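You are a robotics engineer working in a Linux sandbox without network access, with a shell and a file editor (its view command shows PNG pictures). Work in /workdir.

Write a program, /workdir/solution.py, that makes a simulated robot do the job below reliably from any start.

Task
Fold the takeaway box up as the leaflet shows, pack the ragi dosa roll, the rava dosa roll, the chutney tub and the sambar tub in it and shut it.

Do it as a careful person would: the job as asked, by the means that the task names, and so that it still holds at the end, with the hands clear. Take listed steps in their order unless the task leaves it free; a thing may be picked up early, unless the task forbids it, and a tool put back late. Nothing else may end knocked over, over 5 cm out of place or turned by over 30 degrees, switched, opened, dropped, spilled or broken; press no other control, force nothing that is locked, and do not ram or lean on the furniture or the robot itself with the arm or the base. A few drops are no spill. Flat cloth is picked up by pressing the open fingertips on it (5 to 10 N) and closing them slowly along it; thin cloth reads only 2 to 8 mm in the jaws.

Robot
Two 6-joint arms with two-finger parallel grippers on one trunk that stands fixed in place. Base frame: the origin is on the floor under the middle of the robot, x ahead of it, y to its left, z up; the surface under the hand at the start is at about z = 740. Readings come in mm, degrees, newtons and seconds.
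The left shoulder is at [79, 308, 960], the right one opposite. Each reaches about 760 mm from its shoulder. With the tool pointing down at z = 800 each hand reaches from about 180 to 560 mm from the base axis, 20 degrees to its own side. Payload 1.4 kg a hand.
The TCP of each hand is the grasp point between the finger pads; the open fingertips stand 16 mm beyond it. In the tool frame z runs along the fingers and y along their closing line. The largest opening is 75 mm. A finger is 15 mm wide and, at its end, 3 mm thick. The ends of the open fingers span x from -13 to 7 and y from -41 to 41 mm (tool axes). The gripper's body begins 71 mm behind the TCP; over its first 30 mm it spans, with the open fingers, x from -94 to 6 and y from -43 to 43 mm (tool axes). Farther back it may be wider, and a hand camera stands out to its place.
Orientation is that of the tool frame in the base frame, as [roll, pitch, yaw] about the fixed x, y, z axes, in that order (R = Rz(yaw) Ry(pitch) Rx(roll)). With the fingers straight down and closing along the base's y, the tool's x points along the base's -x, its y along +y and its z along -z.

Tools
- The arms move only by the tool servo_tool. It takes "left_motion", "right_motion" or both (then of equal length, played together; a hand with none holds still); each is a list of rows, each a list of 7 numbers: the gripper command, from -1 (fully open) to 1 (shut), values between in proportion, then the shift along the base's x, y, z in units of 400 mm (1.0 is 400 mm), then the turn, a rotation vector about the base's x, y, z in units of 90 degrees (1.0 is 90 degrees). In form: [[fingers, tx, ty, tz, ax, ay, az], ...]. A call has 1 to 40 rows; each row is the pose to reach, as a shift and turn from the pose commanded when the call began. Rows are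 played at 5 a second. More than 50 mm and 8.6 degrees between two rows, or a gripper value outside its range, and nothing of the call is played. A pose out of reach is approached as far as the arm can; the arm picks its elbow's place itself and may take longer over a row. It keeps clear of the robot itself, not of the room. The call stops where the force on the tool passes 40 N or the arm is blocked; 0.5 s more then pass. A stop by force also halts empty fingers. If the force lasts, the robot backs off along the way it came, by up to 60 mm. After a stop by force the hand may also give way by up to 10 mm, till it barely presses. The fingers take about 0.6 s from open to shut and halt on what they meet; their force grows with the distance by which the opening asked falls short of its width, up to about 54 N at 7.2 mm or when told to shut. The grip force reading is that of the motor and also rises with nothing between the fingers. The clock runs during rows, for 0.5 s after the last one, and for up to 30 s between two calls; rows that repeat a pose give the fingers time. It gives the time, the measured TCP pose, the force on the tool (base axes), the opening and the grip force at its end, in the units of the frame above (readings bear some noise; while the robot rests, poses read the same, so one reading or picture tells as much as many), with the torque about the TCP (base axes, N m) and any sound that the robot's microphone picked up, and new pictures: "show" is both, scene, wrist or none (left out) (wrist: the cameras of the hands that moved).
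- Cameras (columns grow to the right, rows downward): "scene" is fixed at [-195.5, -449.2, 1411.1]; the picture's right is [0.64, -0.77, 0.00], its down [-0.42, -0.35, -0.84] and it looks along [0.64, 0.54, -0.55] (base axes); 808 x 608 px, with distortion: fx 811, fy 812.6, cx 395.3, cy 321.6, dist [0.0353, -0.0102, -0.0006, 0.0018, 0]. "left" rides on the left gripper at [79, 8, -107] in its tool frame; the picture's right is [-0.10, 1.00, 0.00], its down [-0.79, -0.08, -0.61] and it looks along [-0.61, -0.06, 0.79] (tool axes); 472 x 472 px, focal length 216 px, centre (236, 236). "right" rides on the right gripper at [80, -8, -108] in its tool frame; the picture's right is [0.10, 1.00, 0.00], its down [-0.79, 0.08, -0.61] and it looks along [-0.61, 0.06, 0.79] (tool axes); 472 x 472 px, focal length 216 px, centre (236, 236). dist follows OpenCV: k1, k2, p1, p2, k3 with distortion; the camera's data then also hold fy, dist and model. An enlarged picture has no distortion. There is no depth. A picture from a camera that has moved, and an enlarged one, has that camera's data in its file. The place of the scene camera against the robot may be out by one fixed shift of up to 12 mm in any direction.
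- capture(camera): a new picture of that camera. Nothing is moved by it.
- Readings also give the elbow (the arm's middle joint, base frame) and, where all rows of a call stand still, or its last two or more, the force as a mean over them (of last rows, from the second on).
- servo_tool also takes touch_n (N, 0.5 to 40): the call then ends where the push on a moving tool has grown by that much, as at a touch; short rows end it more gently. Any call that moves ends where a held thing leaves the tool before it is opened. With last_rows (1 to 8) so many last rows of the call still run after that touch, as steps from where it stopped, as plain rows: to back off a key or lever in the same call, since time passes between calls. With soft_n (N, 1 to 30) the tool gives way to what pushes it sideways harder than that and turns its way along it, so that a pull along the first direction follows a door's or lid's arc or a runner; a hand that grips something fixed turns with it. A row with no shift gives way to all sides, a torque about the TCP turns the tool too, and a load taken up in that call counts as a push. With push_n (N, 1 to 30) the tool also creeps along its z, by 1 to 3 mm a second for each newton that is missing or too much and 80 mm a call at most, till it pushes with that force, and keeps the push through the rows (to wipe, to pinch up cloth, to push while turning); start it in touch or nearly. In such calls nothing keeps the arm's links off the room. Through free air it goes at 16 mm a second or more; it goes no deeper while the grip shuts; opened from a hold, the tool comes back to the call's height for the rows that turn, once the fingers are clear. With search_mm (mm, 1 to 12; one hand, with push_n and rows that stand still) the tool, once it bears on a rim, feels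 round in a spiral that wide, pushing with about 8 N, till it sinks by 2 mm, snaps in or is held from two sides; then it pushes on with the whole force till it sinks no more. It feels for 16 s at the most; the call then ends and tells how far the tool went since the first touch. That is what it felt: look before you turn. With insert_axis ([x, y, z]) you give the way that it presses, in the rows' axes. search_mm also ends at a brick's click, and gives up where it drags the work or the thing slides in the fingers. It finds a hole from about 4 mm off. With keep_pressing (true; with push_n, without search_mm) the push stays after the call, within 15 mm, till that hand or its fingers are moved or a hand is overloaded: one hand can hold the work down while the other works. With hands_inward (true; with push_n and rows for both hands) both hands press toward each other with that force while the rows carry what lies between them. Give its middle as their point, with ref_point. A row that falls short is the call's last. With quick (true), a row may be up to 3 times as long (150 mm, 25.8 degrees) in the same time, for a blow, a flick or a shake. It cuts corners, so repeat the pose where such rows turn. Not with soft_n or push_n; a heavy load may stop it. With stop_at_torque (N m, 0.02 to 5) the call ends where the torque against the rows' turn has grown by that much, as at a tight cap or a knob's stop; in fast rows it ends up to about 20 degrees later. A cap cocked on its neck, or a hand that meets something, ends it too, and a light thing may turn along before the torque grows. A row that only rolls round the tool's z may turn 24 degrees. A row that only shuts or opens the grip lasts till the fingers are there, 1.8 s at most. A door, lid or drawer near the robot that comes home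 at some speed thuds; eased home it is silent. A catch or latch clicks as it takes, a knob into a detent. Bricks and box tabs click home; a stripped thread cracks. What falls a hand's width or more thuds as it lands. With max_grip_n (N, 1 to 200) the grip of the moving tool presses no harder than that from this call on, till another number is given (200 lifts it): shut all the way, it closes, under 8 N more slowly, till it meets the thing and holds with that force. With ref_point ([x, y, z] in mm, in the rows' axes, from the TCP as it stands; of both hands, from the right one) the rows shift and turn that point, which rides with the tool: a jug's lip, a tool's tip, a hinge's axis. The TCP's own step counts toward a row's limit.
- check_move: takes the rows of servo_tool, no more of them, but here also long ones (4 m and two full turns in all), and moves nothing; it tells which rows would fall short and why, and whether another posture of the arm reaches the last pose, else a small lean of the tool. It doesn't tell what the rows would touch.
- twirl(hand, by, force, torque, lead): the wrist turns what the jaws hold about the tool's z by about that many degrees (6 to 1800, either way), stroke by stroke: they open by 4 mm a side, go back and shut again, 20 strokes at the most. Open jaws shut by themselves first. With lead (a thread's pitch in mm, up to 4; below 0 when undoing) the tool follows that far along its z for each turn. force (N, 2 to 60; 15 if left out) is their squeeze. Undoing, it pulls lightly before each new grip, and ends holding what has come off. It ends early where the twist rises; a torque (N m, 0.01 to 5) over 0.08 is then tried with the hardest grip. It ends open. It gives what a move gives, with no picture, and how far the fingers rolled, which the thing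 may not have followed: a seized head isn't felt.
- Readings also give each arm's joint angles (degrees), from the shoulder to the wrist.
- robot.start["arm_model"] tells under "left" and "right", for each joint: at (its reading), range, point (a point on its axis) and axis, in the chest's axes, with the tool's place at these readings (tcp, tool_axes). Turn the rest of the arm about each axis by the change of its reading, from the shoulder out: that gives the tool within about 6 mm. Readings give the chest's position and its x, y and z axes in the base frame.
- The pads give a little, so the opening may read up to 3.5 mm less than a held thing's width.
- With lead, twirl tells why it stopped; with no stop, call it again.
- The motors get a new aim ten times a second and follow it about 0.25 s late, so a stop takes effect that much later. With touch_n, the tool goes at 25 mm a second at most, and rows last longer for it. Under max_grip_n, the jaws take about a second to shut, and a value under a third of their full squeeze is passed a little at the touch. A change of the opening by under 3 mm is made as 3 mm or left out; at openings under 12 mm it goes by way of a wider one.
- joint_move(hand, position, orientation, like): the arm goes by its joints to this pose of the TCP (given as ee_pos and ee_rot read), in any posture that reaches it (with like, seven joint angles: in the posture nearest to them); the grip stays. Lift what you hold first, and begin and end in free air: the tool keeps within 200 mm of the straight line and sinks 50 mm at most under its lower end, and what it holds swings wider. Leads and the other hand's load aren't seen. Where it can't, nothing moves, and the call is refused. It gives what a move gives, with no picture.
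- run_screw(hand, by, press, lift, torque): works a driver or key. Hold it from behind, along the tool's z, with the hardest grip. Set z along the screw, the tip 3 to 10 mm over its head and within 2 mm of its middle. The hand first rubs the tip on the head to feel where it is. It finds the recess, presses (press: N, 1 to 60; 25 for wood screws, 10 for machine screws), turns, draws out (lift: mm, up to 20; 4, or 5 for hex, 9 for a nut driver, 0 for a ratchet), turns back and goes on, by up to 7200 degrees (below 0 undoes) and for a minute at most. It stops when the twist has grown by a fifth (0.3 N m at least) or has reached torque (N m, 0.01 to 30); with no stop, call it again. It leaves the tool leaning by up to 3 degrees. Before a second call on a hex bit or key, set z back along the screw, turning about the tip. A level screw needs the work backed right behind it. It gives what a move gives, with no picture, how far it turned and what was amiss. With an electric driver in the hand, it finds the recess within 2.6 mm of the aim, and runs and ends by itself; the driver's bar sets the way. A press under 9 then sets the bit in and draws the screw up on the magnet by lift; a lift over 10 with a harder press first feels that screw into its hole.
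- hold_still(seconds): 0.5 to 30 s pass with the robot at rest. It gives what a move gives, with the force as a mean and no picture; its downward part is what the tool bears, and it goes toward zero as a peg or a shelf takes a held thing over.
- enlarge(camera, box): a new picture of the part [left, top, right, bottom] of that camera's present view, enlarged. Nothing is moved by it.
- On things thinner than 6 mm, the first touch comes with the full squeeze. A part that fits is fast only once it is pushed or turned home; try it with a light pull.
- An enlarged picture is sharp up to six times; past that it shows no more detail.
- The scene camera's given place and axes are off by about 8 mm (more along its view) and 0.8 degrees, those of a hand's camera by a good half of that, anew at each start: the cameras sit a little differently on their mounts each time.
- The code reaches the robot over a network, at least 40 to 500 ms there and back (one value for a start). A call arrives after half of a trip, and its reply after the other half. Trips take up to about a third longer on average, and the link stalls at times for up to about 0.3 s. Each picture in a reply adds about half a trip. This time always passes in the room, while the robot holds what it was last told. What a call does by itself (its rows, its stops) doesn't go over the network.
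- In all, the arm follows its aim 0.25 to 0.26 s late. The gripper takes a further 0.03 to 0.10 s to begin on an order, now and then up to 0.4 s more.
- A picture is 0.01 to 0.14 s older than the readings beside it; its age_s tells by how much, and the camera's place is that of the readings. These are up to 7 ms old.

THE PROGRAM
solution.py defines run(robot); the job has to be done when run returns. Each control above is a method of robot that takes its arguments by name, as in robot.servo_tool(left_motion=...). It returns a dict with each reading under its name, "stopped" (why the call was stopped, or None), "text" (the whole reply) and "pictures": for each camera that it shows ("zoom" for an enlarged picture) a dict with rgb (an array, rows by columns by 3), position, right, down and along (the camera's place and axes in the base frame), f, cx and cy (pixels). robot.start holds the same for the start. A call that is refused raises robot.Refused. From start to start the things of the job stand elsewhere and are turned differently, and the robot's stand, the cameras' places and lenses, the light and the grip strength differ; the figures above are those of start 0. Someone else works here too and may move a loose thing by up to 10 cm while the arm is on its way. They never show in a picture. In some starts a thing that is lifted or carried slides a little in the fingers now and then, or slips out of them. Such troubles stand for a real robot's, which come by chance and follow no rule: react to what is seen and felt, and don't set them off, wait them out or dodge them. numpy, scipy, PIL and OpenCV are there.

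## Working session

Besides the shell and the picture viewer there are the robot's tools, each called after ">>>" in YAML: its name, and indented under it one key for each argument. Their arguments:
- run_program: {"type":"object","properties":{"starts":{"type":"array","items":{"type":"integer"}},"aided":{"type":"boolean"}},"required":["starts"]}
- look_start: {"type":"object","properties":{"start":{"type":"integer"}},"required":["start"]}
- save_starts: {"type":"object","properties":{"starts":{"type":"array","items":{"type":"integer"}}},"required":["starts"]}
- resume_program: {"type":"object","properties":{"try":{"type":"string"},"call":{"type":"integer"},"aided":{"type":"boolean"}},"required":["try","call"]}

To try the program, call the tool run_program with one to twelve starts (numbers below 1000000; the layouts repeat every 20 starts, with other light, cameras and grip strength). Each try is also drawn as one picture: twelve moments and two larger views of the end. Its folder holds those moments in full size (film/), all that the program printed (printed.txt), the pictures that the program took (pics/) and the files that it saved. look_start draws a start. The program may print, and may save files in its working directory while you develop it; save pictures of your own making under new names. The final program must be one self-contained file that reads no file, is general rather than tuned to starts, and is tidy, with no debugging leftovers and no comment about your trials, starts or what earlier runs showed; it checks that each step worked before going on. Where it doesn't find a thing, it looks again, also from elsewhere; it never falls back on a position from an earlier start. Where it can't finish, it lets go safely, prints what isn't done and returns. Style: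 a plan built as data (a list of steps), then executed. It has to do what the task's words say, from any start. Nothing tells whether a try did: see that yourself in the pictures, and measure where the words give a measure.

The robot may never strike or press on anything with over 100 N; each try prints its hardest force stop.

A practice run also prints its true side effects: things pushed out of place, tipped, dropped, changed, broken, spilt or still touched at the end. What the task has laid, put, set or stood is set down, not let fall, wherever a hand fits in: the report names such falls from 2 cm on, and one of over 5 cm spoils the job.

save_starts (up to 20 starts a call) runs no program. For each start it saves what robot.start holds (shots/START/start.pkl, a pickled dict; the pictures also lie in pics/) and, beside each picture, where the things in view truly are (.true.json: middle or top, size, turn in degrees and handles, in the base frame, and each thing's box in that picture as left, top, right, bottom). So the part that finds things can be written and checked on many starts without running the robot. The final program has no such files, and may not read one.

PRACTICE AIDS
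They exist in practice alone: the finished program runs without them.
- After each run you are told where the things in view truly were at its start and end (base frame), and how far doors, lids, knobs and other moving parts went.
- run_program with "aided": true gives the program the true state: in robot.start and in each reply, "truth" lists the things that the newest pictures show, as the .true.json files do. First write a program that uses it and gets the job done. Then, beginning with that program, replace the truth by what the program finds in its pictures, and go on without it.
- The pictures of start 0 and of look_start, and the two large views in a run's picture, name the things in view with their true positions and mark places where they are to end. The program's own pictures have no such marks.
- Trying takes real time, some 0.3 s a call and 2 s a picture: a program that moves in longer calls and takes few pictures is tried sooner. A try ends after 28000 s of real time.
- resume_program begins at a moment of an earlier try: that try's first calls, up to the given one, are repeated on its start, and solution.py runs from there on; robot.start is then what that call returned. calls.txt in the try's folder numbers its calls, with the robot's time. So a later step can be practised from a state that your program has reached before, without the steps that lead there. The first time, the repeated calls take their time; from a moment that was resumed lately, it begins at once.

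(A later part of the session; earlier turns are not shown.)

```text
truly, parts that move: takeaway box lid flap turns from 90 (shut) to 0 (open) degrees: 0 at the start, -24.9 to 113.7 on the way, 64.1 at the end; takeaway box right front ear turns from 90 (shut) to 0 (open) degrees: -0 at the start, -78.9 to 162.7 on the way, 89.6 at the end; takeaway box left lid wing turns from 90 (shut) to 0 (open) degrees: 0 at the start, 0 to 135.8 on the way, 86.9 at the end; takeaway box lid turns from 90 (shut) to 0 (open) degrees: 0 at the start, -1.6 to 78.4 on the way, 55.9 at the end; takeaway box right side turns from 90 (shut) to 0 (open) degrees: 0 at the start, 0 to 162 on the way, 89.2 at the end; takeaway box inner wall turns from 90 (shut) to 0 (open) degrees: -0 at the start, -0 to 109.2 on the way, 95.2 at the end; takeaway box right lid wing turns from 90 (shut) to 0 (open) degrees: 0 at the start, 0 to 137.5 on the way, 87.3 at the end; takeaway box left back ear turns from 90 (shut) to 0 (open) degrees: 0 at the start, -78.6 to 155.2 on the way, 90 at the end
143s rs 92 (92) | 253s ls 91 (92) | 337s lfe 86 (88) | 394s rbe 31 (31) | 450s rfe 17 (16) | 510s rfe 88 (90) | 576s lbe 88 (87) | 635s rbe 92 (90) | 776s fw 87 (90) | 864s bw 45 (45) | 949s rlw 46 (43) | 1015s llw 50 (50) | 1096s llw 77 (76) | 1183s rlw 80 (78) | 1294s lf 59 (59) | 1354s lf 65 (64) | 1429s rdr -11 | 1479s rdr -10 | 1528s ct -2 | 1577s st -4 | 1669s l 77 (65) | lid: the box is not where it was
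1707s l 99 (65) | lid: the left hand fell short
1753s l 58 (58) | lid: the left hand fell short
1799s l 58 (57) | lid: the left hand fell short
1845s l 57 (57) | lid: the left hand fell short
1891s l 56 (56) | lid: the left hand fell short
1938s l 56 (56) | Stopped, as it did not come out as it should. Not done: shut the lid, flap inside

start 34: the program ran to its end; ended at 1473 s after 708 calls; force stops 0; side effects: none; picture: runs/074_start34/film.png
truly, at the start (base frame, mm): takeaway box middle [349.0, 89.0, 741.0], turned -172.0 degrees; ragi dosa roll middle [450.0, -392.0, 756.0], turned -126.0 degrees; takeaway box inside top [350.0, 87.0, 743.0], turned -172.0 degrees; rava dosa roll middle [413.0, -440.0, 756.0], turned -129.0 degrees; chutney tub middle [236.0, 367.0, 754.0], turned -177.0 degrees; sambar tub middle [341.0, 463.0, 754.0], turned -121.0 degrees; takeaway box front wall middle [333.0, 211.0, 741.0], turned to -0.0 degrees (shut 90.0, open 0.0); takeaway box wall top middle [329.0, 240.0, 741.0], turned to -0.0 degrees (shut 90.0, open 0.0); takeaway box left front ear middle [450.0, 225.0, 741.0], turned to -0.0 degrees (shut 90.0, open 0.0); takeaway box inner wall middle [325.0, 270.0, 741.0], turned to -0.0 degrees (shut 90.0, open 0.0); takeaway box left side middle [466.0, 104.0, 741.0], turned to 0.0 degrees (shut 90.0, open 0.0); takeaway box right front ear middle [216.0, 195.0, 741.0], turned to -0.0 degrees (shut 90.0, open 0.0); takeaway box right side middle [232.0, 73.0, 741.0], turned to 0.0 degrees (shut 90.0, open 0.0); takeaway box back wall middle [365.0, -34.0, 741.0], turned to -0.0 degrees (shut 90.0, open 0.0); takeaway box left back ear middle [482.0, -18.0, 741.0], turned to 0.0 degrees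 (shut 90.0, open 0.0); steel dosa platter middle [431.0, -416.0, 744.0], turned -128.0 degrees
truly, at the end (base frame, mm): steel dosa platter middle [431.0, -416.0, 744.0], turned -128.0 degrees; takeaway box right side middle [337.0, -91.0, 768.0], turned to 89.4 degrees (shut 90.0, open 0.0); takeaway box left side middle [377.0, 89.0, 768.0], turned to 89.4 degrees (shut 90.0, open 0.0); takeaway box right lid wing middle [340.0, -87.0, 772.0], turned to 88.0 degrees (shut 90.0, open 0.0); takeaway box left lid wing middle [379.0, 84.0, 772.0], turned to 88.0 degrees (shut 90.0, open 0.0); takeaway box wall top middle [266.0, 19.0, 795.0], turned to 84.6 degrees (shut 90.0, open 0.0); takeaway box front wall middle [262.0, 20.0, 768.0], turned to 89.5 degrees (shut 90.0, open 0.0); takeaway box inner wall middle [269.0, 19.0, 769.0], turned to 94.6 degrees (shut 90.0, open 0.0); takeaway box lid flap middle [273.0, 18.0, 769.0], turned to 88.2 degrees (shut 90.0, open 0.0); takeaway box lid middle [362.0, -2.0, 793.0], turned to 91.9 degrees (shut 90.0, open 0.0); takeaway box back wall middle [452.0, -22.0, 768.0], turned to 89.3 degrees (shut 90.0, open 0.0)
truly, parts that move: takeaway box front wall turns from 90 (shut) to 0 (open) degrees: -0 at the start, -0 to 90.5 on the way, 89.5 at the end; takeaway box wall top turns from 90 (shut) to 0 (open) degrees: -0 at the start, -0.1 to 97.4 on the way, 84.6 at the end; takeaway box left front ear turns from 90 (shut) to 0 (open) degrees: -0 at the start, -72.4 to 156.3 on the way, 89.6 at the end; takeaway box inner wall turns from 90 (shut) to 0 (open) degrees: -0 at the start, -0 to 110.4 on the way, 94.6 at the end; takeaway box left side turns from 90 (shut) to 0 (open) degrees: 0 at the start, 0 to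 161.1 on the way, 89.4 at the end; takeaway box right front ear turns from 90 (shut) to 0 (open) degrees: -0 at the start, -78.9 to 162.6 on the way, 89.6 at the end; takeaway box right side turns from 90 (shut) to 0 (open) degrees: 0 at the start, 0 to 162.1 on the way, 89.4 at the end; takeaway box back wall turns from 90 (shut) to 0 (open) degrees: -0 at the start, -3 to 90.5 on the way, 89.3 at the end
146s ls 89 (90) | 236s rs 93 (90) | 294s rfe 88 (90) | 350s lbe 84 (83) | 425s lfe 85 (87) | 475s rbe 33 (34) | 527s rbe 90 (90) | 630s fw 87 (90) | 689s bw 46 (46) | left lid wing: the right hand fell short
748s llw -2 (0) | left lid wing: the right hand fell short
803s llw -2 (0) | right lid wing: the left hand fell short
858s rlw -2 (0) | 922s rlw 76 (75) | 996s llw 72 (72) | 1090s lf 55 (54) | 1160s lf 65 (61) | 1201s rdr -8 | 1243s rdr -6 | 1285s ct -2 | sambar tub: the sambar tub is not where it was
1308s st -1000 | 1351s st -1 | 1416s l 83 (70) | 1473s l 90 (92) | The box is folded, packed and shut.

start 36: the program ran to its end; ended at 1668 s after 797 calls; force stops 0; side effects: none; picture: runs/074_start36/film.png
truly, at the start (base frame, mm): takeaway box middle [391.0, 134.0, 741.0], turned 169.0 degrees; ragi dosa roll middle [312.0, -281.0, 756.0], turned -106.0 degrees; takeaway box inside top [391.0, 132.0, 743.0], turned 169.0 degrees; rava dosa roll middle [293.0, -338.0, 756.0], turned -109.0 degrees; chutney tub middle [237.0, 361.0, 754.0], turned 75.0 degrees; sambar tub middle [566.0, 422.0, 754.0], turned -52.0 degrees; takeaway box right lid wing middle [237.0, -85.0, 741.0], turned to 0.0 degrees (shut 90.0, open 0.0); takeaway box right back ear middle [251.0, 37.0, 741.0], turned to 0.0 degrees (shut 90.0, open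 0.0); takeaway box right front ear middle [299.0, 277.0, 741.0], turned to -0.0 degrees (shut 90.0, open 0.0); takeaway box lid middle [344.0, -103.0, 741.0], turned to 0.0 degrees (shut 90.0, open 0.0); takeaway box back wall middle [367.0, 13.0, 741.0], turned to -0.0 degrees (shut 90.0, open 0.0); takeaway box right side middle [275.0, 157.0, 741.0], turned to 0.0 degrees (shut 90.0, open 0.0); takeaway box front wall middle [415.0, 255.0, 741.0], turned to -0.0 degrees (shut 90.0, open 0.0); takeaway box wall top middle [421.0, 284.0, 741.0], turned to -0.0 degrees (shut 90.0, open 0.0); takeaway box inner wall middle [427.0, 313.0, 741.0], turned to -0.0 degrees (shut 90.0, open 0.0); takeaway box lid flap middle [321.0, -214.0, 741.0], turned to 0.0 degrees (shut 90.0, open 0.0)
truly, at the end (base frame, mm): steel dosa platter middle [303.0, -310.0, 744.0], turned -108.0 degrees; takeaway box left side middle [332.0, 88.0, 768.0], turned to 90.2 degrees (shut 90.0, open 0.0); takeaway box left lid wing middle [335.0, 84.0, 773.0], turned to 88.1 degrees (shut 90.0, open 0.0); takeaway box right side middle [296.0, -91.0, 768.0], turned to 90.0 degrees (shut 90.0, open 0.0); takeaway box right lid wing middle [300.0, -88.0, 773.0], turned to 88.1 degrees (shut 90.0, open 0.0); takeaway box wall top middle [222.0, 17.0, 795.0], turned to 86.1 degrees (shut 90.0, open 0.0); takeaway box lid flap middle [230.0, 16.0, 771.0], turned to 87.2 degrees (shut 90.0, open 0.0); takeaway box inner wall middle [226.0, 16.0, 769.0], turned to 93.1 degrees (shut 90.0, open 0.0); takeaway box front wall middle [219.0, 18.0, 768.0], turned to 89.5 degrees (shut 90.0, open 0.0); takeaway box lid middle [321.0, -3.0, 794.0], turned to 92.6 degrees (shut 90.0, open 0.0); takeaway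 box back wall middle [410.0, -21.0, 768.0], turned to 87.8 degrees (shut 90.0, open 0.0)
truly, parts that move: takeaway box right lid wing turns from 90 (shut) to 0 (open) degrees: 0 at the start, -0.4 to 131.2 on the way, 88.1 at the end; takeaway box right back ear turns from 90 (shut) to 0 (open) degrees: 0 at the start, -78.8 to 163.4 on the way, 89.5 at the end; takeaway box right front ear turns from 90 (shut) to 0 (open) degrees: -0 at the start, -73.1 to 162.7 on the way, 89.6 at the end; takeaway box lid turns from 90 (shut) to 0 (open) degrees: 0 at the start, -1.6 to 92.6 on the way, 92.6 at the end; takeaway box back wall turns from 90 (shut) to 0 (open) degrees: -0 at the start, -1.3 to 90.5 on the way, 87.8 at the end; takeaway box right side turns from 90 (shut) to 0 (open) degrees: 0 at the start, 0 to 161.3 on the way, 90 at the end; takeaway box front wall turns from 90 (shut) to 0 (open) degrees: -0 at the start, -0 to 90.5 on the way, 89.5 at the end; takeaway box wall top turns from 90 (shut) to 0 (open) degrees: -0 at the start, -0 to 98.1 on the way, 86.1 at the end
118s rs 90 (89) | left side: the finger rode over the wall's edge
186s ls 1 (0) | 261s ls 88 (89) | 319s lfe 86 (88) | 367s rbe 26 (26) | 418s rbe 92 (90) | 490s rfe 89 (90) | 561s lbe 79 (78) | 609s lbe 80 (80) | 657s lbe 82 (82) | 703s lbe 84 (85) | 819s fw 87 (90) | 877s bw 43 (42) | 955s rlw 50 (50) | 1009s llw 37 (37) | 1091s llw 74 (73) | 1170s rlw 70 (73) | 1262s lf 56 (56) | 1350s lf 67 (67) | 1388s rdr -1 | 1440s rdr -2 | 1483s ct -1 | 1533s st -5 | 1617s l 99 (66) | 1668s l 89 (93) | The box is folded, packed and shut.

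start 38: the program ran to its end; ended at 1982 s after 800 calls; force stops 1, the hardest at 40 N; side effects: dosa box roll is still touched; picture: runs/074_start38/film.png
truly, at the start (base frame, mm): takeaway box middle [391.0, 151.0, 741.0], turned 148.0 degrees; ragi dosa roll middle [404.0, -401.0, 756.0], turned -173.0 degrees; takeaway box inside top [390.0, 149.0, 743.0], turned 148.0 degrees; rava dosa roll middle [345.0, -407.0, 756.0], turned -176.0 degrees; chutney tub middle [389.0, 494.0, 754.0], turned 30.0 degrees; sambar tub middle [557.0, 357.0, 754.0], turned -9.0 degrees; takeaway box lid middle [261.0, -53.0, 741.0], turned to 0.0 degrees (shut 90.0, open 0.0); takeaway box left lid wing middle [350.0, -114.0, 741.0], turned to 0.0 degrees (shut 90.0, open 0.0); takeaway box lid flap middle [200.0, -148.0, 741.0], turned to 0.0 degrees (shut 90.0, open 0.0); takeaway box right lid wing middle [168.0, 2.0, 741.0], turned to 0.0 degrees (shut 90.0, open 0.0); takeaway box back wall middle [324.0, 47.0, 741.0], turned to -0.0 degrees (shut 90.0, open 0.0); takeaway box right front ear middle [357.0, 318.0, 741.0], turned to -0.0 degrees (shut 90.0, open 0.0); takeaway box left back ear middle [424.0, -16.0, 741.0], turned to 0.0 degrees (shut 90.0, open 0.0); takeaway box right back ear middle [225.0, 111.0, 741.0], turned to 0.0 degrees (shut 90.0, open 0.0); takeaway box inner wall middle [489.0, 305.0, 741.0], turned to -0.0 degrees (shut 90.0, open 0.0); takeaway box wall top middle [473.0, 280.0, 741.0], turned to -0.0 degrees (shut 90.0, open 0.0)
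truly, at the end (base frame, mm): takeaway box middle [273.0, -22.0, 741.0], turned -112.0 degrees; ragi dosa roll middle [263.0, -75.0, 755.0], turned -113.0 degrees; takeaway box inside top [275.0, -23.0, 743.0], turned -112.0 degrees; rava dosa roll middle [279.0, -35.0, 755.0], turned 68.0 degrees; chutney tub middle [334.0, 2.0, 757.0], turned -47.0 degrees; sambar tub middle [269.0, 30.0, 757.0], turned 138.0 degrees; steel dosa platter middle [374.0, -404.0, 744.0], turned -175.0 degrees; takeaway box right lid wing middle [362.0, -164.0, 876.0], turned to 61.8 degrees (shut 90.0, open 0.0); takeaway box right back ear middle [336.0, -116.0, 768.0], turned to 88.9 degrees (shut 90.0, open 0.0); takeaway box right side middle [238.0, -107.0, 768.0], turned to 89.2 degrees (shut 90.0, open 0.0); takeaway box lid middle [415.0, -81.0, 869.0], turned to 32.3 degrees (shut 90.0, open 0.0); takeaway box lid flap middle [416.0, -81.0, 971.0], turned to 66.8 degrees (shut 90.0, open 0.0); takeaway box left side middle [308.0, 63.0, 768.0], turned to 89.2 degrees (shut 90.0, open 0.0); takeaway box back wall middle [380.0, -66.0, 760.0], turned to 45.4 degrees (shut 90.0, open 0.0); takeaway box left lid wing middle [436.0, 15.0, 876.0], turned to 61.8 degrees (shut 90.0, open 0.0); takeaway box wall top middle [187.0, 13.0, 795.0], turned to 89.8 degrees (shut 90.0, open 0.0)
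truly, parts that move: takeaway box lid turns from 90 (shut) to 0 (open) degrees: 0 at the start, -1.6 to 69.3 on the way, 32.3 at the end; takeaway box left lid wing turns from 90 (shut) to 0 (open) degrees: 0 at the start, 0 to 123.6 on the way, 61.8 at the end; takeaway box lid flap turns from 90 (shut) to 0 (open) degrees: 0 at the start, -34.1 to 120.7 on the way, 66.8 at the end; takeaway box right lid wing turns from 90 (shut) to 0 (open) degrees: 0 at the start, 0 to 132.6 on the way, 61.8 at the end; takeaway box back wall turns from 90 (shut) to 0 (open) degrees: -0 at the start, -3 to 90.5 on the way, 45.4 at the end; takeaway box right front ear turns from 90 (shut) to 0 (open) degrees: -0 at the start, -72.7 to 162.1 on the way, 89.6 at the end; takeaway box left back ear turns from 90 (shut) to 0 (open) degrees: 0 at the start, -78.8 to 162.3 on the way, 91.4 at the end; takeaway box right back ear turns from 90 (shut) to 0 (open) degrees: 0 at the start, -39.7 to 162.6 on the way, 88.9 at the end
137s rs 91 (91) | left side: the finger rode over the wall's edge
206s ls 0 (0) | 303s ls 91 (91) | 366s rfe 81 (90) | 421s rfe 83 (94) | 481s lbe 78 (80) | 541s lbe 87 (93) | 624s lfe 86 (88) | 677s rbe 33 (33) | 736s rbe 91 (90) | 855s fw 88 (90) | 944s bw 46 (44) | left lid wing: the box is not where it was
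1025s llw -2 (0) | 1106s llw 68 (68) | 1169s rlw 59 (56) | 1256s rlw 76 (74) | 1336s lf 66 (68) | 1443s rdr -5 | 1529s rdr -3 | 1575s ct -3 | 1626s st -2 | 1674s l 50 (32) | lid: the box is not where it was
1733s l 46 (29) | 1834s l 50 (32) | 1982s l 48 (32) | Stopped, as it did not come out as it should. Not done: lower the lid, wings inside; shut the lid, flap inside

start 39: the program ran to its end; ended at 1960 s after 854 calls; force stops 1, the hardest at 40 N; side effects: none; picture: runs/074_start39/film.png
truly, at the start (base frame, mm): takeaway box middle [349.0, 138.0, 741.0], turned 173.0 degrees; ragi dosa roll middle [309.0, -444.0, 756.0], turned 100.0 degrees; takeaway box inside top [349.0, 137.0, 743.0], turned 173.0 degrees; rava dosa roll middle [301.0, -384.0, 756.0], turned 97.0 degrees; chutney tub middle [538.0, 378.0, 754.0], turned 66.0 degrees; sambar tub middle [231.0, 498.0, 754.0], turned -67.0 degrees; steel dosa platter middle [305.0, -414.0, 744.0], turned 98.0 degrees; takeaway box inner wall middle [372.0, 319.0, 741.0], turned to -0.0 degrees (shut 90.0, open 0.0); takeaway box lid flap middle [303.0, -214.0, 741.0], turned to 0.0 degrees (shut 90.0, open 0.0); takeaway box wall top middle [369.0, 290.0, 741.0], turned to -0.0 degrees (shut 90.0, open 0.0); takeaway box right front ear middle [248.0, 275.0, 741.0], turned to -0.0 degrees (shut 90.0, open 0.0); takeaway box front wall middle [365.0, 260.0, 741.0], turned to -0.0 degrees (shut 90.0, open 0.0); takeaway box left lid wing middle [424.0, -118.0, 741.0], turned to 0.0 degrees (shut 90.0, open 0.0); takeaway box left front ear middle [482.0, 245.0, 741.0], turned to -0.0 degrees (shut 90.0, open 0.0); takeaway box lid middle [318.0, -101.0, 741.0], turned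 to 0.0 degrees (shut 90.0, open 0.0)
truly, at the end (base frame, mm): steel dosa platter middle [305.0, -414.0, 744.0], turned 98.0 degrees; takeaway box left side middle [367.0, 83.0, 768.0], turned to 89.3 degrees (shut 90.0, open 0.0); takeaway box right side middle [319.0, -94.0, 768.0], turned to 90.0 degrees (shut 90.0, open 0.0); takeaway box left lid wing middle [367.0, 79.0, 772.0], turned to 88.0 degrees (shut 90.0, open 0.0); takeaway box right lid wing middle [322.0, -91.0, 772.0], turned to 88.1 degrees (shut 90.0, open 0.0); takeaway box wall top middle [253.0, 19.0, 795.0], turned to 84.2 degrees (shut 90.0, open 0.0); takeaway box front wall middle [250.0, 19.0, 768.0], turned to 89.5 degrees (shut 90.0, open 0.0); takeaway box inner wall middle [257.0, 18.0, 769.0], turned to 95.0 degrees (shut 90.0, open 0.0); takeaway box lid flap middle [260.0, 17.0, 769.0], turned to 89.6 degrees (shut 90.0, open 0.0); takeaway box lid middle [348.0, -7.0, 793.0], turned to 90.6 degrees (shut 90.0, open 0.0); takeaway box back wall middle [436.0, -31.0, 768.0], turned to 90.3 degrees (shut 90.0, open 0.0)
truly, parts that move: takeaway box inner wall turns from 90 (shut) to 0 (open) degrees: -0 at the start, -0 to 110.5 on the way, 95 at the end; takeaway box lid flap turns from 90 (shut) to 0 (open) degrees: 0 at the start, -28.7 to 121.2 on the way, 89.6 at the end; takeaway box wall top turns from 90 (shut) to 0 (open) degrees: -0 at the start, -0.1 to 97.6 on the way, 84.2 at the end; takeaway box right front ear turns from 90 (shut) to 0 (open) degrees: -0 at the start, -72.5 to 161.8 on the way, 89.6 at the end; takeaway box front wall turns from 90 (shut) to 0 (open) degrees: -0 at the start, -0 to 90.5 on the way, 89.5 at the end; takeaway box left lid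 wing turns from 90 (shut) to 0 (open) degrees: 0 at the start, -0.1 to 143.7 on the way, 88 at the end; takeaway box left front ear turns from 90 (shut) to 0 (open) degrees: -0 at the start, -78.6 to 157.7 on the way, 89.6 at the end; takeaway box lid turns from 90 (shut) to 0 (open) degrees: 0 at the start, -1.5 to 90.6 on the way, 90.6 at the end
150s rs 58 (57) | 212s rs 90 (89) | 303s ls 88 (88) | 363s lfe 88 (88) | 414s rfe 4 (10) | 470s rfe 89 (91) | 528s lbe 84 (84) | 596s rbe 33 (33) | 651s rbe 91 (89) | 759s fw 89 (90) | 858s bw 43 (43) | 1007s llw 81 (79) | 1108s rlw 70 (69) | lid flap: the box is not where it was
1172s lf -9 (-11) | 1245s lf 72 (67) | 1329s rdr -5 | 1398s rdr -13 | 1437s rdr -6 | chutney tub: stopped in row 6 (left hand): the held thing left the tool; the commanded pose is now the measured one
1516s ct -1000 | 1630s ct -2 | sambar tub: the box is not where it was
1749s st -1000 | 1831s st -2 | 1905s l 88 (65) | 1960s l 90 (91) | The box is folded, packed and shut.
```

```bash
cd /workdir; grep -h -i "reach\|short" runs/074_start*/calls.txt | cut -c1-420 | head -30; head -c 600 runs/074_start24/calls.txt
```

```text
1 1.4 s servo_tool
2 3.9 s servo_tool
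3 4.2 s capture
4 6.2 s servo_tool
5 6.6 s capture
6 9.1 s servo_tool
7 9.5 s capture
8 11.6 s servo_tool
9 11.9 s capture
10 15.0 s servo_tool
11 16.9 s servo_tool
12 17.3 s capture
13 19.4 s servo_tool
14 19.8 s capture
15 22.2 s servo_tool
16 22.6 s capture
17 24.7 s servo_tool
18 25.1 s capture
19 28.2 s servo_tool
20 34.3 s servo_tool
21 34.7 s capture
22 37.6 s servo_tool
23 38.0 s capture
24 41.5 s servo_tool
25 46.6 s servo_tool
26 47.0 s capture
27 52.3 s servo_tool
28 52.6 s capture
29 55.5 s servo_tool
30 61.6 s servo_tool
31 62.0 s capture
32 6
```

```bash
cd /workdir && cat s/a_kin.py
```

```text
"""Fold a takeaway box, pack two dosa rolls and two tubs in it, and shut it.

Lengths are in mm, angles in degrees (joint angles in radians), forces in N.
A hand's pose is the point between its fingertips and the tool's axes.
"""
import collections
import contextlib
import itertools
import re

import cv2
import numpy as np
from scipy.spatial import cKDTree
from scipy.spatial.transform import Rotation

# ---------------------------------------------------------------- geometry

UP = np.array([0.0, 0.0, 1.0])


def cos(degrees):
    return np.cos(np.radians(degrees))


def sin(degrees):
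    return np.sin(np.radians(degrees))


def wrap(degrees):
    return (degrees + 180) % 360 - 180


def dot(a, b):
    return np.sum(a * b, axis=-1)


def norm(v):
    return np.linalg.norm(v, axis=-1)


def unit(v):
    return np.asarray(v, float) / norm(v)[..., None]


def times(k, v):
    return np.asarray(k)[..., None] * v


def mix(a, b, degrees):
    """The direction that lies so many degrees from a toward b."""
    return times(cos(degrees), a) + times(sin(degrees), b)


def heading(degrees):
    return mix(np.array([1.0, 0, 0]), np.array([0, 1.0, 0]), degrees)


def turn(axis, degrees):
    return Rotation.from_rotvec(times(np.radians(degrees), unit(axis))).as_matrix()


def aim(z, x):
    """Tool axes with the fingers along z and the camera toward x."""
    z, x = np.broadcast_arrays(unit(z), x)
    x = unit(x - times(dot(x, z), z))
    return np.stack([x, np.cross(z, x), z], axis=-1)


# -------------------------------------------------------------------- arms

HANDS = ("left", "right")
OTHER = {"left": "right", "right": "left"}
SHOULDER = {"left": np.array([60.0, 300, 960]), "right": np.array([60.0, -300, 960])}
OFFSET, UPPER_ARM, FOREARM, WRIST, CRANK = 20.0, 264.0, 252.2, 73.9, np.radians(13.8)
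HAND = np.array([44.0, 0, 182.4])
TIP = np.array([0, 0, 16.0])
OPEN = 75.0
LIMITS = np.radians([[-110, 110], [-88, 118], [-90, 170], [-88, 88], [-88, 88], [-118, 118]])
STIFFNESS = np.array([280.0, 300, 280, 17, 15, 10])
FLEX = np.array([0.25, 0.25, 0.25, 0.1, 0.1, 0.1])  # share of a joint's lag by which its link bends unseen
ZEROS = {hand: np.zeros(6) for hand in HANDS}  # how far each joint stands beyond its reading, as the cameras tell
CHEST = np.array([30.0, 0, 864]), np.array([140.0, 420, 28])

# Balls that cover a hand: x, y, distance behind the tips, radius, and the
# radius that the robot's own collision check keeps free.
FINGER_BALLS = np.array([(0, 2, 6, 6, 8), (-3, 3, 18, 9, 10), (-9, 3, 33, 12, 15), (-22, 6, 60, 17, 24),
                         (3, 2, 36, 9, 9), (6, 3, 56, 12, 12), (-8, 8, 72, 15, 15), (-55, 12, 80, 19, 20)], float)
BODY_BALLS = np.array([(-20, 20, 104, 25, 28), (-20, -20, 104, 25, 28), (-68, 20, 104, 26, 28),
                       (-68, -20, 104, 26, 28), (-44, 0, 145, 34, 34), (-44, 0, 185, 40, 42),
                       (80, 0, 123, 25, 26), (45, 0, 143, 12, 12), (15, 0, 160, 12, 12)], float)
JAW_SIDE = np.r_[np.tile([1, -1], len(FINGER_BALLS)), np.zeros(len(BODY_BALLS))]
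HAND_BALLS = np.vstack([ball * [1, side, 1, 1, 1] for ball in FINGER_BALLS for side in (1, -1)] + [BODY_BALLS])
ARM_RADII = [40, 54, 40, 40, 40, 50]
BEHIND = np.r_[HAND_BALLS[:, 2], [200] * len(ARM_RADII)]
RADII, GUARD_RADII = np.r_[HAND_BALLS[:, 3], ARM_RADII], np.r_[HAND_BALLS[:, 4], ARM_RADII]


def inverse(hand, tip, R, true=True):
    """Joint readings for these poses (true ones, or as the robot reckons them), and how much reach is left."""
    d = tip - R @ HAND - SHOULDER[hand]
    azimuth = np.arctan2(d[..., 1], d[..., 0])
    out = heading(np.degrees(azimuth))
    side = np.cross(UP, out)
    z, x = R[..., 2], R[..., 0]
    link = unit(z - times(dot(z, side), side))
    d = d - WRIST * link - OFFSET * out
    span = norm(d)
    rise = np.arctan2(d[..., 2], dot(d, out)) + np.arccos(
        np.clip((UPPER_ARM ** 2 + span ** 2 - FOREARM ** 2) / (2 * UPPER_ARM * span), -1, 1))
    fore = np.arctan2(d[..., 2] - UPPER_ARM * np.sin(rise), dot(d, out) - UPPER_ARM * np.cos(rise))
    pitch = (fore - np.arctan2(link[..., 2], dot(link, out)) - CRANK + np.pi) % (2 * np.pi) - np.pi
    x0 = np.cross(side, link)
    q = [azimuth, np.pi / 2 - rise, rise - fore + CRANK, pitch, np.arcsin(np.clip(dot(z, side), -1, 1)),
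         np.arctan2(dot(np.cross(x0, x), z), dot(x0, x))]
    return np.stack(q, axis=-1) - true * ZEROS[hand], UPPER_ARM + FOREARM - span


def forward(hand, q, true=True):
    """Tip, tool axes, and a point on each joint's axis with that axis."""
    q = np.moveaxis(np.degrees(q + true * ZEROS[hand]), -1, 0)
    out = heading(q[0])
    side = np.cross(UP, out)
    fore = 90 - q[1] - q[2] + np.degrees(CRANK)
    link = mix(out, UP, 90 - q[1] - q[2] - q[3])
    shoulder = SHOULDER[hand] + OFFSET * out
    elbow = shoulder + UPPER_ARM * mix(out, UP, 90 - q[1])
    pitch = elbow + FOREARM * mix(out, UP, fore)
    wrist = pitch + WRIST * link
    z, x0 = mix(link, side, q[4]), np.cross(side, link)
    R = aim(z, mix(x0, np.cross(z, x0), q[5]))
    points = np.stack(np.broadcast_arrays(SHOULDER[hand], shoulder, elbow, pitch, wrist, wrist), axis=-2)
    axes = np.stack(np.broadcast_arrays(UP, side, side, side, -x0, z), axis=-2)
    return wrist + R @ HAND, R, points, axes


def levers(hand, q, at):
    """Joint torques (N m) for each newton along x, y and z at a point."""
    _, _, points, axes = forward(hand, q)
    return np.cross(axes, np.asarray(at)[..., None, :] - points) / 1000


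def pushing(hand, tip, R, force, at=None):
    """The pose to command so that the soft arm, held at this pose, pushes with this force."""
    q, _ = inverse(hand, tip, R)
    torque = dot(levers(hand, q, tip if at is None else at), np.asarray(force, float)[..., None, :])
    return forward(hand, q + torque / STIFFNESS * (1 + FLEX))[:2]


def overhang(R, way=-UP):
    """How far the foremost corner of the shut fingers lies beyond their tip, downward or in some other direction."""
    x, y = R[..., 0] @ way, R[..., 1] @ way
    return np.maximum(7 * x, -13 * x) + 3 * np.abs(y)


def body(hand, tip, R, width):
    """Centres of the balls that cover the arm, and its margin to joint ends, reach and chest."""
    q, reach = inverse(hand, tip, R)
    _, _, points, axes = forward(hand, q)
    local = HAND_BALLS[:, :3] * [1, 1, -1] + times(times(np.asarray(width) / 2, JAW_SIDE), np.array([0, 1, 0]))
    on_hand = np.asarray(tip)[..., None, :] + local @ np.swapaxes(R, -1, -2)
    elbow, pitch = points[..., 2, :], points[..., 3, :]
    on_arm = [points[..., 4, :] + 66 * axes[..., 4, :]] + [pitch + (elbow - pitch) * k / 4 for k in range(5)]
    balls = np.concatenate([on_hand, np.stack(on_arm, axis=-2)], axis=-2)
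    joints = 2 * np.degrees(np.minimum(q - LIMITS[:, 0], LIMITS[:, 1] - q)).min(axis=-1)
    chest = (norm(np.maximum(np.abs(balls - CHEST[0]) - CHEST[1], 0)) - GUARD_RADII).min(axis=-1) - 15
    return balls, np.minimum(np.minimum(joints, reach), chest)


def arm_gap(balls, others):
    """Room between one arm in each of its poses and the other in the worst of its poses."""
    flat, gaps = balls.reshape(-1, 3), np.inf
    for other in others.reshape(-1, len(RADII), 3):
        squares = dot(flat, flat) + dot(other, other)[:, None] - 2 * other @ flat.T
        gaps = np.minimum(gaps, (np.sqrt(np.abs(squares)) - GUARD_RADII[:, None]).min(axis=0))
    return (gaps.reshape(balls.shape[:-1]) - GUARD_RADII).min(axis=-1) - 12


def clearance(balls, tree, skip_fingertips=False):
    """Room between an arm and a cloud of points."""
    room = np.full(balls.shape[:-2], 45.0)
    for part in (RADII < 20) & (BEHIND > 25 * skip_fingertips), (RADII >= 20) & (RADII < 30), RADII >= 30:
        distances = tree.query(balls[..., part, :], distance_upper_bound=RADII[part].max() + 45)[0]
        room = np.minimum(room, (distances - RADII[part]).min(axis=-1))
    return room
```

```bash
cd /workdir && for s in 24 33 23; do echo == $s; grep -v "spot\|lane" runs/074_start$s/detail.txt | awk '/arrange lid \[/{f=1} f' | cut -c1-230 | head -34; done
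```

```text
== 24
[635 t=1446] arrange lid [367.4 -11.6 285.9] 16 [365. -20. 278.]
[637 t=1462] confirm [371. -12. 286.] [ 2.1 -3.1 -1.2] [0.74] [-0.1  0.2  0.  -0.3  0.  -2.8] fw=91 wt=89 iw=90 bw=43(46) l=39 lf=61 rs=92 rlw=63 rfe=90 rbe=90 ls=94(91) llw=74 lfe=92 lbe=85(88)
[643 t=1475] lower 16 ('left', 52, 0, [[0.46, 0.83, 0.31], [-0.7, 0.12, 0.7], [0.54, -0.54, 0.64]]) ('right', 52, 0.35, [[-0.49, 0.66, 0.57], [-0.76, -0.0, -0.65], [-0.43, -0.75, 0.5]])
[645 t=1478] confirm [363. -24. 279.] [ 1.4 -5.6 -0.4] [0.81] [-0.1 -0.1 -0.   0.1  0.3 -1.7] fw=91 wt=89 iw=90 bw=44 l=37 lf=61 rs=92 rlw=63 rfe=90 rbe=90 ls=94(91) llw=74 lfe=92 lbe=85(88)
[648 t=1485] confirm [358. -19. 278.] [-4.  -1.2 -0.5] [0.9] [-0.1  0.1  0.   0.5 -0.4  0.9] fw=91 wt=89 iw=90 bw=62 l=47 lf=61 rs=92 rlw=63 rfe=90 rbe=90 ls=94(91) llw=74 lfe=92 lbe=85(88)
[651 t=1491] down bw=66 lbe=89 llw=116 ls=91 l=45 lf=62 rbe=90 rlw=113 rs=90 wt=90 [361.0, -16.0, 741.0] [358.  -19.2 278.5] [-6.6  1.1] [-5.9 -0.5]
[652 t=1493] down bw=76 lbe=89 llw=116 ls=91 l=46 lf=62 rbe=90 rlw=113 rs=90 wt=90 [358.0, -15.0, 741.0] [358.  -19.2 278.5] [-5.4  0.7] [-7.4 -1.8]
[653 t=1494] down bw=83 lbe=89 llw=116 ls=91 l=47 lf=62 rbe=90 rlw=112 rs=90 wt=90 [356.0, -15.0, 741.0] [354.5 -19.7 278.5] [-6.4  0.7] [-8.  -0.6]
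[654 t=1496] down lbe=90 lfe=90 llw=115 ls=91 l=50 lf=62 rfe=90 rlw=112 rs=90 wt=90 [354.0, -15.0, 741.0] [351.1 -20.3 278.5] [-7.7  0.6] [-8.3  0.3]
[655 t=1498] down lbe=90 lfe=90 llw=115 ls=91 l=55 lf=62 rfe=90 rlw=112 rs=90 wt=90 [353.0, -16.0, 741.0] [347.6 -20.8 278.5] [-8.4  3.2] [-9.4  1.1]
[656 t=1499] down iw=90 lfe=90 llw=116 ls=91 l=62 lf=62 rfe=90 rlw=113 rs=90 wt=90 [353.0, -15.0, 741.0] [344.1 -21.3 278.5] [-9.   2.9] [-10.9   0.8]
[665 t=1523] survey [348. -17. 280.] [-4.  -2.2 -1.1] [0.89, 0.84] fw=93(90) wt=89 iw=90 bw=87 l=70 lf=60 rs=92 rlw=103(88) rfe=89 rbe=90 ls=93 llw=99(89) lfe=92 lbe=85
[665 t=1523] 1523s l 95 (66)
[665 t=1523] arrange lid [348.  -17.2 279.9] 25 None
[665 t=1523] shut 21 left [  0.  332.8   0. ] 52 [[-0.92, -0.29, 0.26], [0.16, -0.89, -0.43], [0.35, -0.35, 0.87]] [-0.23, 0.41, -0.88]
[667 t=1527] confirm [346. -16. 280.] [-5.7 -1.5 -1.3] [0.88] [ 0.  -0.1  0.   0.2 -0.1 -0.6] fw=93 wt=89 iw=90 bw=87(90) l=70(66) lf=60 rs=92 rlw=103(88) rfe=89 rbe=90 ls=93 llw=99(89) lfe=92 lbe=85(90)
[683 t=1570] survey [346. -17. 279.] [-3.  -1.7 -0.6] [0.89, 0.86] fw=94(90) wt=89 iw=90 bw=87 l=70 lf=60 rs=92 rlw=104(88) rfe=89 rbe=90 ls=92 llw=88 lfe=91 lbe=85
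[683 t=1570] 1570s l 67 (66)
[683 t=1570] arrange lid [346.  -16.7 279.4] 25 None
[683 t=1570] shut 21 left [  0.  332.8   0. ] 52 [[-0.92, -0.29, 0.26], [0.16, -0.89, -0.43], [0.35, -0.35, 0.87]] [-0.23, 0.41, -0.88]
[685 t=1574] confirm [344. -17. 279.] [-4.7 -1.6 -0.5] [0.87] [ 0.  -0.1  0.   0.2 -0.  -0.8] fw=94 wt=89 iw=90 bw=87(90) l=70(66) lf=60 rs=92 rlw=104(88) rfe=89 rbe=90 ls=92 llw=88 lfe=91 lbe=85(90)
[701 t=1614] survey [344. -18. 279.] [-3.  -2.6 -0.8] [0.91, 0.89] fw=94(90) wt=89 iw=90 bw=87 l=70 lf=60 rs=92 rlw=104(88) rfe=90 rbe=90 ls=91 llw=108(89) lfe=91 lbe=85
[701 t=1614] 1614s l 67 (66)
[701 t=1614] arrange lid [344.  -17.6 279.2] 25 None
[701 t=1614] shut 21 left [  0.  332.8   0. ] 52 [[-0.92, -0.29, 0.26], [0.16, -0.89, -0.43], [0.35, -0.35, 0.87]] [-0.23, 0.41, -0.88]
[703 t=1619] confirm [342. -17. 279.] [-5.  -1.8 -1. ] [0.87] [ 0.  -0.   0.   0.2 -0.1 -0.9] fw=94 wt=89 iw=90 bw=87(90) l=70(66) lf=60 rs=92 rlw=104(88) rfe=90 rbe=90 ls=91 llw=108(89) lfe=91 lbe=85(90)
[719 t=1662] survey [344. -17. 279.] [-2.2 -2.1 -1. ] [0.89, 0.89] fw=94(90) wt=89 iw=90 bw=87 l=70 lf=59 rs=92 rlw=104(88) rfe=89 rbe=90 ls=91 llw=88 lfe=91 lbe=85
[719 t=1662] 1662s l 67 (66)
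[719 t=1662] arrange lid [343.8 -17.1 279. ] 25 None
[719 t=1662] shut 21 left [  0.  332.8   0. ] 52 [[-0.92, -0.29, 0.26], [0.16, -0.89, -0.43], [0.35, -0.35, 0.87]] [-0.23, 0.41, -0.88]
[721 t=1666] confirm [341. -16. 279.] [-5.  -1.3 -1. ] [0.86] [-0.  -0.   0.   0.2 -0.1 -0.4] fw=94 wt=89 iw=90 bw=87(90) l=70(66) lf=59 rs=92 rlw=104(88) rfe=89 rbe=90 ls=91 llw=88 lfe=91 lbe=85(90)
[737 t=1707] survey [341. -18. 279.] [-3.2 -1.6 -1.2] [0.91, 0.86] fw=94(90) wt=89 iw=90 bw=87 l=70 lf=60 rs=92 rlw=104(88) rfe=90 rbe=90 ls=90 llw=108(89) lfe=91 lbe=85
[737 t=1707] 1707s l 67 (66)
[737 t=1707] arrange lid [340.8 -17.6 278.8] 25 None
== 33
[660 t=1577] arrange lid [367.5  -3.3 271.2] 19 [345.   0. 278.]
[662 t=1608] confirm [368.  -1. 271.] [ 7.4 -2.9 -0.1] [0.86] [ 0.1 -0.2  0.  -0.1 -0.2  0.3] fw=89 wt=90(84) iw=92(95) bw=43 l=37 lf=66 rs=93(89) rlw=80 rfe=93(90) rbe=90 ls=87 llw=76 lfe=93(90) lbe=87
[668 t=1621] lower 19 ('left', 52, 0, [[0.46, 0.83, 0.31], [-0.7, 0.12, 0.7], [0.54, -0.54, 0.64]]) ('right', 52, 0.35, [[-0.49, 0.66, 0.57], [-0.76, -0.0, -0.65], [-0.43, -0.75, 0.5]])
[670 t=1624] confirm [348.   0. 277.] [ 5.6 -3.6 -0.3] [0.8] [ 0.  -0.   0.  -0.2 -0.  -0.8] fw=89 wt=90 iw=92 bw=43 l=37 lf=66 rs=93(89) rlw=80 rfe=93 rbe=90 ls=87 llw=76 lfe=93(90) lbe=87
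[673 t=1630] confirm [349.   3. 277.] [ 7.4 -1.  -0.2] [0.94] [ 0.  -0.2  0.  -0.2 -0.2 -0.5] fw=89 wt=90 iw=92 bw=61 l=46 lf=66 rs=93(89) rlw=80 rfe=93 rbe=90 ls=87 llw=76 lfe=93(90) lbe=87
[676 t=1637] down bw=63 lbe=88 llw=115 ls=89 l=44 lf=64 rbe=90 rlw=117 rs=89 wt=84 [342.0, 5.0, 741.0] [349.4   3.  276.8] [-6.4  0.6] [-8.9  1.2]
[677 t=1638] down bw=73 lbe=88 llw=115 ls=89 l=45 lf=64 rbe=90 rlw=117 rs=89 wt=84 [341.0, 4.0, 741.0] [349.4   3.  276.8] [-7.5 -0.2] [-9.3  1.2]
[678 t=1640] down bw=80 lbe=89 llw=115 ls=89 l=47 lf=64 rbe=90 rlw=117 rs=89 wt=84 [339.0, 5.0, 741.0] [345.9   2.5 276.8] [-7.7  0.4] [-10.9   1.9]
[679 t=1642] down lbe=89 lfe=90 llw=116 ls=89 l=51 lf=64 rfe=90 rlw=118 rs=89 wt=84 [338.0, 5.0, 741.0] [342.4   2.1 276.8] [-8.2  0.6] [-11.6   1.5]
[680 t=1644] down lbe=90 lfe=90 llw=118 ls=89 l=56 lf=64 rfe=90 rlw=118 rs=89 wt=84 [338.0, 6.0, 741.0] [339.    1.7 276.8] [-8.9  1.9] [-13.2   1.6]
[681 t=1645] down iw=95 lfe=90 llw=120 ls=89 l=61 lf=64 rfe=90 rlw=118 rs=89 wt=84 [337.0, 6.0, 741.0] [335.5   1.3 276.8] [-9.5  2.7] [-13.9   2.7]
[690 t=1669] survey [343.   6. 276.] [6.7 0.5 0.2] [0.85, 0.94] fw=90 wt=91 iw=92 bw=90 l=66 lf=65 rs=93(89) rlw=77(88) rfe=93 rbe=90 ls=89 llw=98(87) lfe=93(90) lbe=87
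[690 t=1669] 1669s l 77 (65)
[690 t=1669] arrange lid [342.7   6.5 276.2] 24 None
[690 t=1669] lower 20 ('left', 52, 0.35, [[0.18, 0.91, 0.36], [-0.73, -0.13, 0.67], [0.66, -0.38, 0.64]]) ('right', 52, 0.35, [[-0.18, 0.91, 0.36], [-0.73, 0.13, -0.67], [-0.66, -0.38, 0.64]])
[692 t=1674] confirm [342.   3. 276.] [ 6.5 -3.2  0.1] [0.89] [ 0.2  0.1  0.   0.   0.3 -0.1] fw=90 wt=91(84) iw=92(95) bw=90 l=65 lf=65 rs=93 rlw=77(88) rfe=93 rbe=90 ls=89 llw=98(87) lfe=93(90) lbe=87
[695 t=1680] confirm [342.   6. 276.] [ 6.2 -0.3  0.3] [0.56] [-0.1  0.1 -0.   0.  -0.3 -0.4] fw=90 wt=91(84) iw=92(95) bw=90 l=50(65) lf=65 rs=93(89) rlw=77(88) rfe=93 rbe=90 ls=89 llw=98(87) lfe=93(90) lbe=87
[707 t=1707] survey [343.   5. 276.] [ 7.1 -1.1  0.1] [0.89, 0.91] fw=89 wt=91 iw=92 bw=91 l=64 lf=65 rs=92 rlw=107(88) rfe=92 rbe=90 ls=90 llw=105(87) lfe=93(90) lbe=86(90)
[707 t=1707] 1707s l 99 (65)
[707 t=1707] arrange lid [343.1   4.9 276.1] 25 None
[707 t=1707] shut 21 left [  0.  332.8   0. ] 52 [[-0.92, -0.29, 0.26], [0.16, -0.89, -0.43], [0.35, -0.35, 0.87]] [-0.13, 0.22, -0.97]
[709 t=1712] confirm [344.   5. 276.] [ 8.4 -1.3  0. ] [0.82] [ 0.1 -0.2  0.  -0.1  0.  -2.7] fw=89 wt=91(84) iw=92 bw=91 l=64 lf=65 rs=92 rlw=107(88) rfe=92 rbe=90 ls=90 llw=105(87) lfe=93 lbe=86(90)
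[725 t=1753] survey [341.   3. 277.] [ 6.7 -1.2  0.1] [0.89, 0.91] fw=89 wt=91 iw=93 bw=91 l=58 lf=65 rs=93(89) rlw=107(87) rfe=92 rbe=90 ls=90 llw=109(87) lfe=93(90) lbe=85(90)
[725 t=1753] 1753s l 58 (58)
[725 t=1753] arrange lid [340.7   2.8 277.1] 25 None
[725 t=1753] shut 21 left [  0.  332.8   0. ] 52 [[-0.92, -0.29, 0.26], [0.16, -0.89, -0.43], [0.35, -0.35, 0.87]] [-0.13, 0.22, -0.97]
[727 t=1758] confirm [341.   3. 277.] [ 7.3 -1.1 -0.2] [0.84] [ 0.1 -0.2  0.  -0.1 -0.  -2.4] fw=89 wt=91(84) iw=93 bw=91 l=57 lf=65 rs=93(89) rlw=107(87) rfe=92 rbe=90 ls=90 llw=109(87) lfe=93 lbe=85(90)
[732 t=1768] confirm [340.   4. 277.] [ 6.5  0.4 -0.5] [0.95] [ 0.1  0.1 -0.   0.2 -0.1 -0.8] fw=89 wt=91(84) iw=93 bw=90 l=57 lf=65 rs=93(89) rlw=107(87) rfe=92 rbe=90 ls=90 llw=109(87) lfe=93 lbe=85(90)
[745 t=1799] survey [340.   3. 277.] [ 6.6 -1.3 -0.2] [0.85, 0.9] fw=89 wt=91 iw=93 bw=91 l=57 lf=63 rs=92(89) rlw=109(87) rfe=92 rbe=90 ls=91 llw=105(87) lfe=93(90) lbe=85(90)
[745 t=1799] 1799s l 58 (57)
[745 t=1799] arrange lid [339.6   2.7 276.8] 25 None
[745 t=1799] shut 21 left [  0.  332.8   0. ] 52 [[-0.92, -0.29, 0.26], [0.16, -0.89, -0.43], [0.35, -0.35, 0.87]] [-0.13, 0.22, -0.97]
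[747 t=1804] confirm [340.   3. 277.] [ 6.8 -1.3 -0.2] [0.84] [ 0.1 -0.2 -0.  -0.  -0.  -2.2] fw=89 wt=91(84) iw=93 bw=91 l=57 lf=63 rs=92(89) rlw=109(87) rfe=92 rbe=90 ls=91 llw=105(87) lfe=93 lbe=85(90)
[752 t=1814] confirm [338.   4. 276.] [ 6.8  0.5 -0.6] [0.92] [ 0.1  0.   0.   0.2 -0.2 -0.5] fw=89 wt=91(84) iw=93 bw=90 l=56 lf=64 rs=92(89) rlw=109(87) rfe=92 rbe=90 ls=91 llw=105(87) lfe=93 lbe=85(90)
== 23
[793 t=1621] arrange lid [362.8   2.2 270.4] 14 [345. -20. 288.]
[795 t=1653] confirm [364.   2. 271.] [-13.8   0.4  -0.5] [0.77] [ 0.2  0.   0.  -0.1 -0.  -1. ] fw=92 wt=87 iw=88(93) bw=35(41) l=38(33) lf=62 rs=96(90) rlw=74 rfe=85(90) rbe=85(88) ls=94 llw=79 lfe=86(90) lbe=86
[801 t=1663] lower 14 ('left', 52, 0, [[0.46, 0.83, 0.31], [-0.7, 0.12, 0.7], [0.54, -0.54, 0.64]]) ('right', 63, 0.35, [[-0.49, 0.66, 0.57], [-0.76, -0.0, -0.65], [-0.43, -0.75, 0.5]])
[803 t=1666] confirm [348. -19. 287.] [-10.9  -3.3  -0.8] [0.81] [ 0.2 -0.  -0.  -0.3 -0.1 -1.7] fw=92 wt=87 iw=88 bw=38(41) l=36(33) lf=63 rs=96 rlw=74 rfe=85 rbe=85(88) ls=94(90) llw=79 lfe=86 lbe=86(90)
[806 t=1671] confirm [346. -16. 288.] [-13.2   0.3  -0.5] [0.9] [-0.2 -0.3  0.   0.2 -0.3 -0.3] fw=92 wt=87 iw=88 bw=62 l=45 lf=63 rs=96(90) rlw=74 rfe=85 rbe=85(88) ls=94(90) llw=79 lfe=86(90) lbe=86(90)
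[809 t=1676] down bw=64 lbe=90 llw=113 ls=90 l=44 lf=62 rbe=88 rlw=110 rs=90 wt=86 [358.0, -14.0, 741.0] [345.8 -15.7 287.5] [-5.7  1.2] [-10.   -0.5]
[810 t=1677] down bw=74 lbe=90 llw=115 ls=90 l=44 lf=62 rbe=89 rlw=111 rs=90 wt=86 [355.0, -15.0, 741.0] [345.8 -15.7 287.5] [-7.4  1.2] [-10.  -1.]
[811 t=1679] down bw=81 lbe=90 llw=115 ls=90 l=47 lf=62 rbe=89 rlw=111 rs=90 wt=86 [354.0, -16.0, 741.0] [342.4 -16.7 287.5] [-8.3  0.9] [-10.4  -0.2]
[812 t=1680] down lbe=90 lfe=90 llw=115 ls=90 l=50 lf=62 rfe=90 rlw=111 rs=90 wt=86 [353.0, -16.0, 741.0] [339.1 -17.8 287.5] [-8.6  1.2] [-10.4   0.6]
[813 t=1681] down iw=93 lfe=90 llw=115 ls=90 l=55 lf=62 rfe=90 rlw=111 rs=90 wt=86 [353.0, -16.0, 741.0] [335.7 -18.8 287.5] [-8.2  2. ] [-11.7   1.1]
[814 t=1683] down iw=93 lfe=90 llw=118 ls=90 l=62 lf=62 rfe=90 rlw=112 rs=90 wt=86 [353.0, -16.0, 741.0] [332.4 -19.9 287.5] [-9.5  2.3] [-12.2   1.7]
[823 t=1703] survey [337. -17. 287.] [-14.1  -2.   -0.3] [0.86, 0.89] fw=93(90) wt=88 iw=89(93) bw=86 l=70(65) lf=59 rs=96(90) rlw=89 rfe=85(90) rbe=85 ls=94(90) llw=101(88) lfe=86 lbe=86(90)
[823 t=1703] 1703s l 89 (65)
[823 t=1703] arrange lid [336.9 -17.  286.7] 18 None
[823 t=1703] shut 14 left [  0.  332.8   0. ] 52 [[-0.92, -0.29, 0.26], [0.16, -0.89, -0.43], [0.35, -0.35, 0.87]] [-0.23, 0.41, -0.88]
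[825 t=1708] confirm [336. -13. 287.] [-14.5   2.   -0. ] [0.91] [-0.   0.1  0.   0.  -0.4  0.6] fw=93(90) wt=88 iw=89(93) bw=86(90) l=70(65) lf=59 rs=96(90) rlw=89 rfe=85 rbe=85(90) ls=94(90) llw=101(88) lfe=86 lbe=86(90)
[841 t=1739] survey [333. -16. 287.] [-14.3  -0.4  -0.5] [0.88, 0.87] fw=93(90) wt=88 iw=89(93) bw=87 l=68 lf=60 rs=95(89) rlw=109(88) rfe=86(90) rbe=85 ls=92 llw=112(88) lfe=85 lbe=86(90)
[841 t=1739] 1739s l 65 (64)
[841 t=1739] arrange lid [332.7 -16.4 286.5] 20 None
[841 t=1739] shut 16 left [  0.  332.8   0. ] 52 [[-0.92, -0.29, 0.26], [0.16, -0.89, -0.43], [0.35, -0.35, 0.87]] [-0.23, 0.41, -0.88]
[843 t=1744] confirm [333. -13. 287.] [-13.5   3.2  -0.4] [0.9] [-0.   0.   0.  -0.1 -0.3  0.7] fw=93(90) wt=88 iw=89(93) bw=87(90) l=68(64) lf=60 rs=95(89) rlw=109(88) rfe=86 rbe=85(90) ls=92 llw=112(88) lfe=85 lbe=86(90)
[859 t=1776] survey [330. -17. 286.] [-14.3  -1.5  -1. ] [0.84, 0.88] fw=93(90) wt=88 iw=89(93) bw=87 l=67 lf=59 rs=95(89) rlw=109(87) rfe=87 rbe=85 ls=92 llw=112(88) lfe=85 lbe=86(90)
[859 t=1776] 1776s l 64 (64)
[859 t=1776] arrange lid [329.7 -17.5 286. ] 20 None
[859 t=1776] shut 16 right [  0.  332.8   0. ] 63 [[0.94, -0.13, 0.33], [-0.0, 0.93, 0.38], [-0.35, -0.35, 0.87]] [-0.22, -0.13, -0.97]
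[861 t=1780] confirm [330. -18. 286.] [-13.8  -2.3  -1. ] [0.83] [ 0.  -0.3 -0.  -0.   0.1 -3.2] fw=93 wt=88 iw=89 bw=87(90) l=67(64) lf=59 rs=95(89) rlw=109(87) rfe=87 rbe=85(90) ls=92 llw=112(88) lfe=85 lbe=86(90)
[866 t=1789] confirm [329. -17. 286.] [-15.3  -1.   -0.9] [0.91] [ 0.1 -0.1 -0.   0.1 -0.1  0.7] fw=93(90) wt=88 iw=89(93) bw=87(90) l=66 lf=60 rs=95(89) rlw=109(87) rfe=87 rbe=85(90) ls=92 llw=112(88) lfe=85 lbe=86(90)
[868 t=1794] in bw=86 fw=90 iw=93 lbe=90 lfe=90 llw=88 l=75 lf=111 rbe=89 rfe=90 rlw=87 wt=86 [345.0, -16.0, 741.0] [-3.1 10.3]
[869 t=1795] in bw=86 fw=90 iw=93 lbe=89 lfe=90 llw=88 l=78 lf=111 rbe=89 rfe=90 rlw=88 wt=86 [345.0, -16.0, 741.0] [-3.6  9.8]
[870 t=1796] in bw=87 fw=90 iw=93 lbe=89 lfe=90 llw=88 l=81 lf=111 rbe=89 rfe=90 rlw=88 wt=86 [346.0, -16.0, 741.0] [-3.6  5.9]
[871 t=1797] in bw=87 fw=90 iw=93 lbe=89 lfe=90 llw=88 l=83 lf=111 rbe=89 rfe=90 rlw=88 wt=86 [346.0, -16.0, 741.0] [-3.8  6.5]
[872 t=1798] in bw=87 fw=90 iw=93 lbe=89 lfe=90 llw=88 l=84 lf=112 rbe=89 rfe=90 rlw=88 wt=86 [346.0, -16.0, 741.0] [-4.3  2.2]
[874 t=1803] off bw=87 fw=90 iw=93 lbe=89 lfe=90 llw=88 l=84 lf=92 rbe=89 rfe=90 rlw=88 wt=86 [346.0, -16.0, 741.0]
[875 t=1806] home bw=89 fw=90 iw=93 lbe=90 lfe=90 l=93 lf=87 rbe=91 rfe=90 rlw=88 rs=90 wt=86 [346.0, -16.0, 741.0] [-4.  -3.  -2.2]
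```

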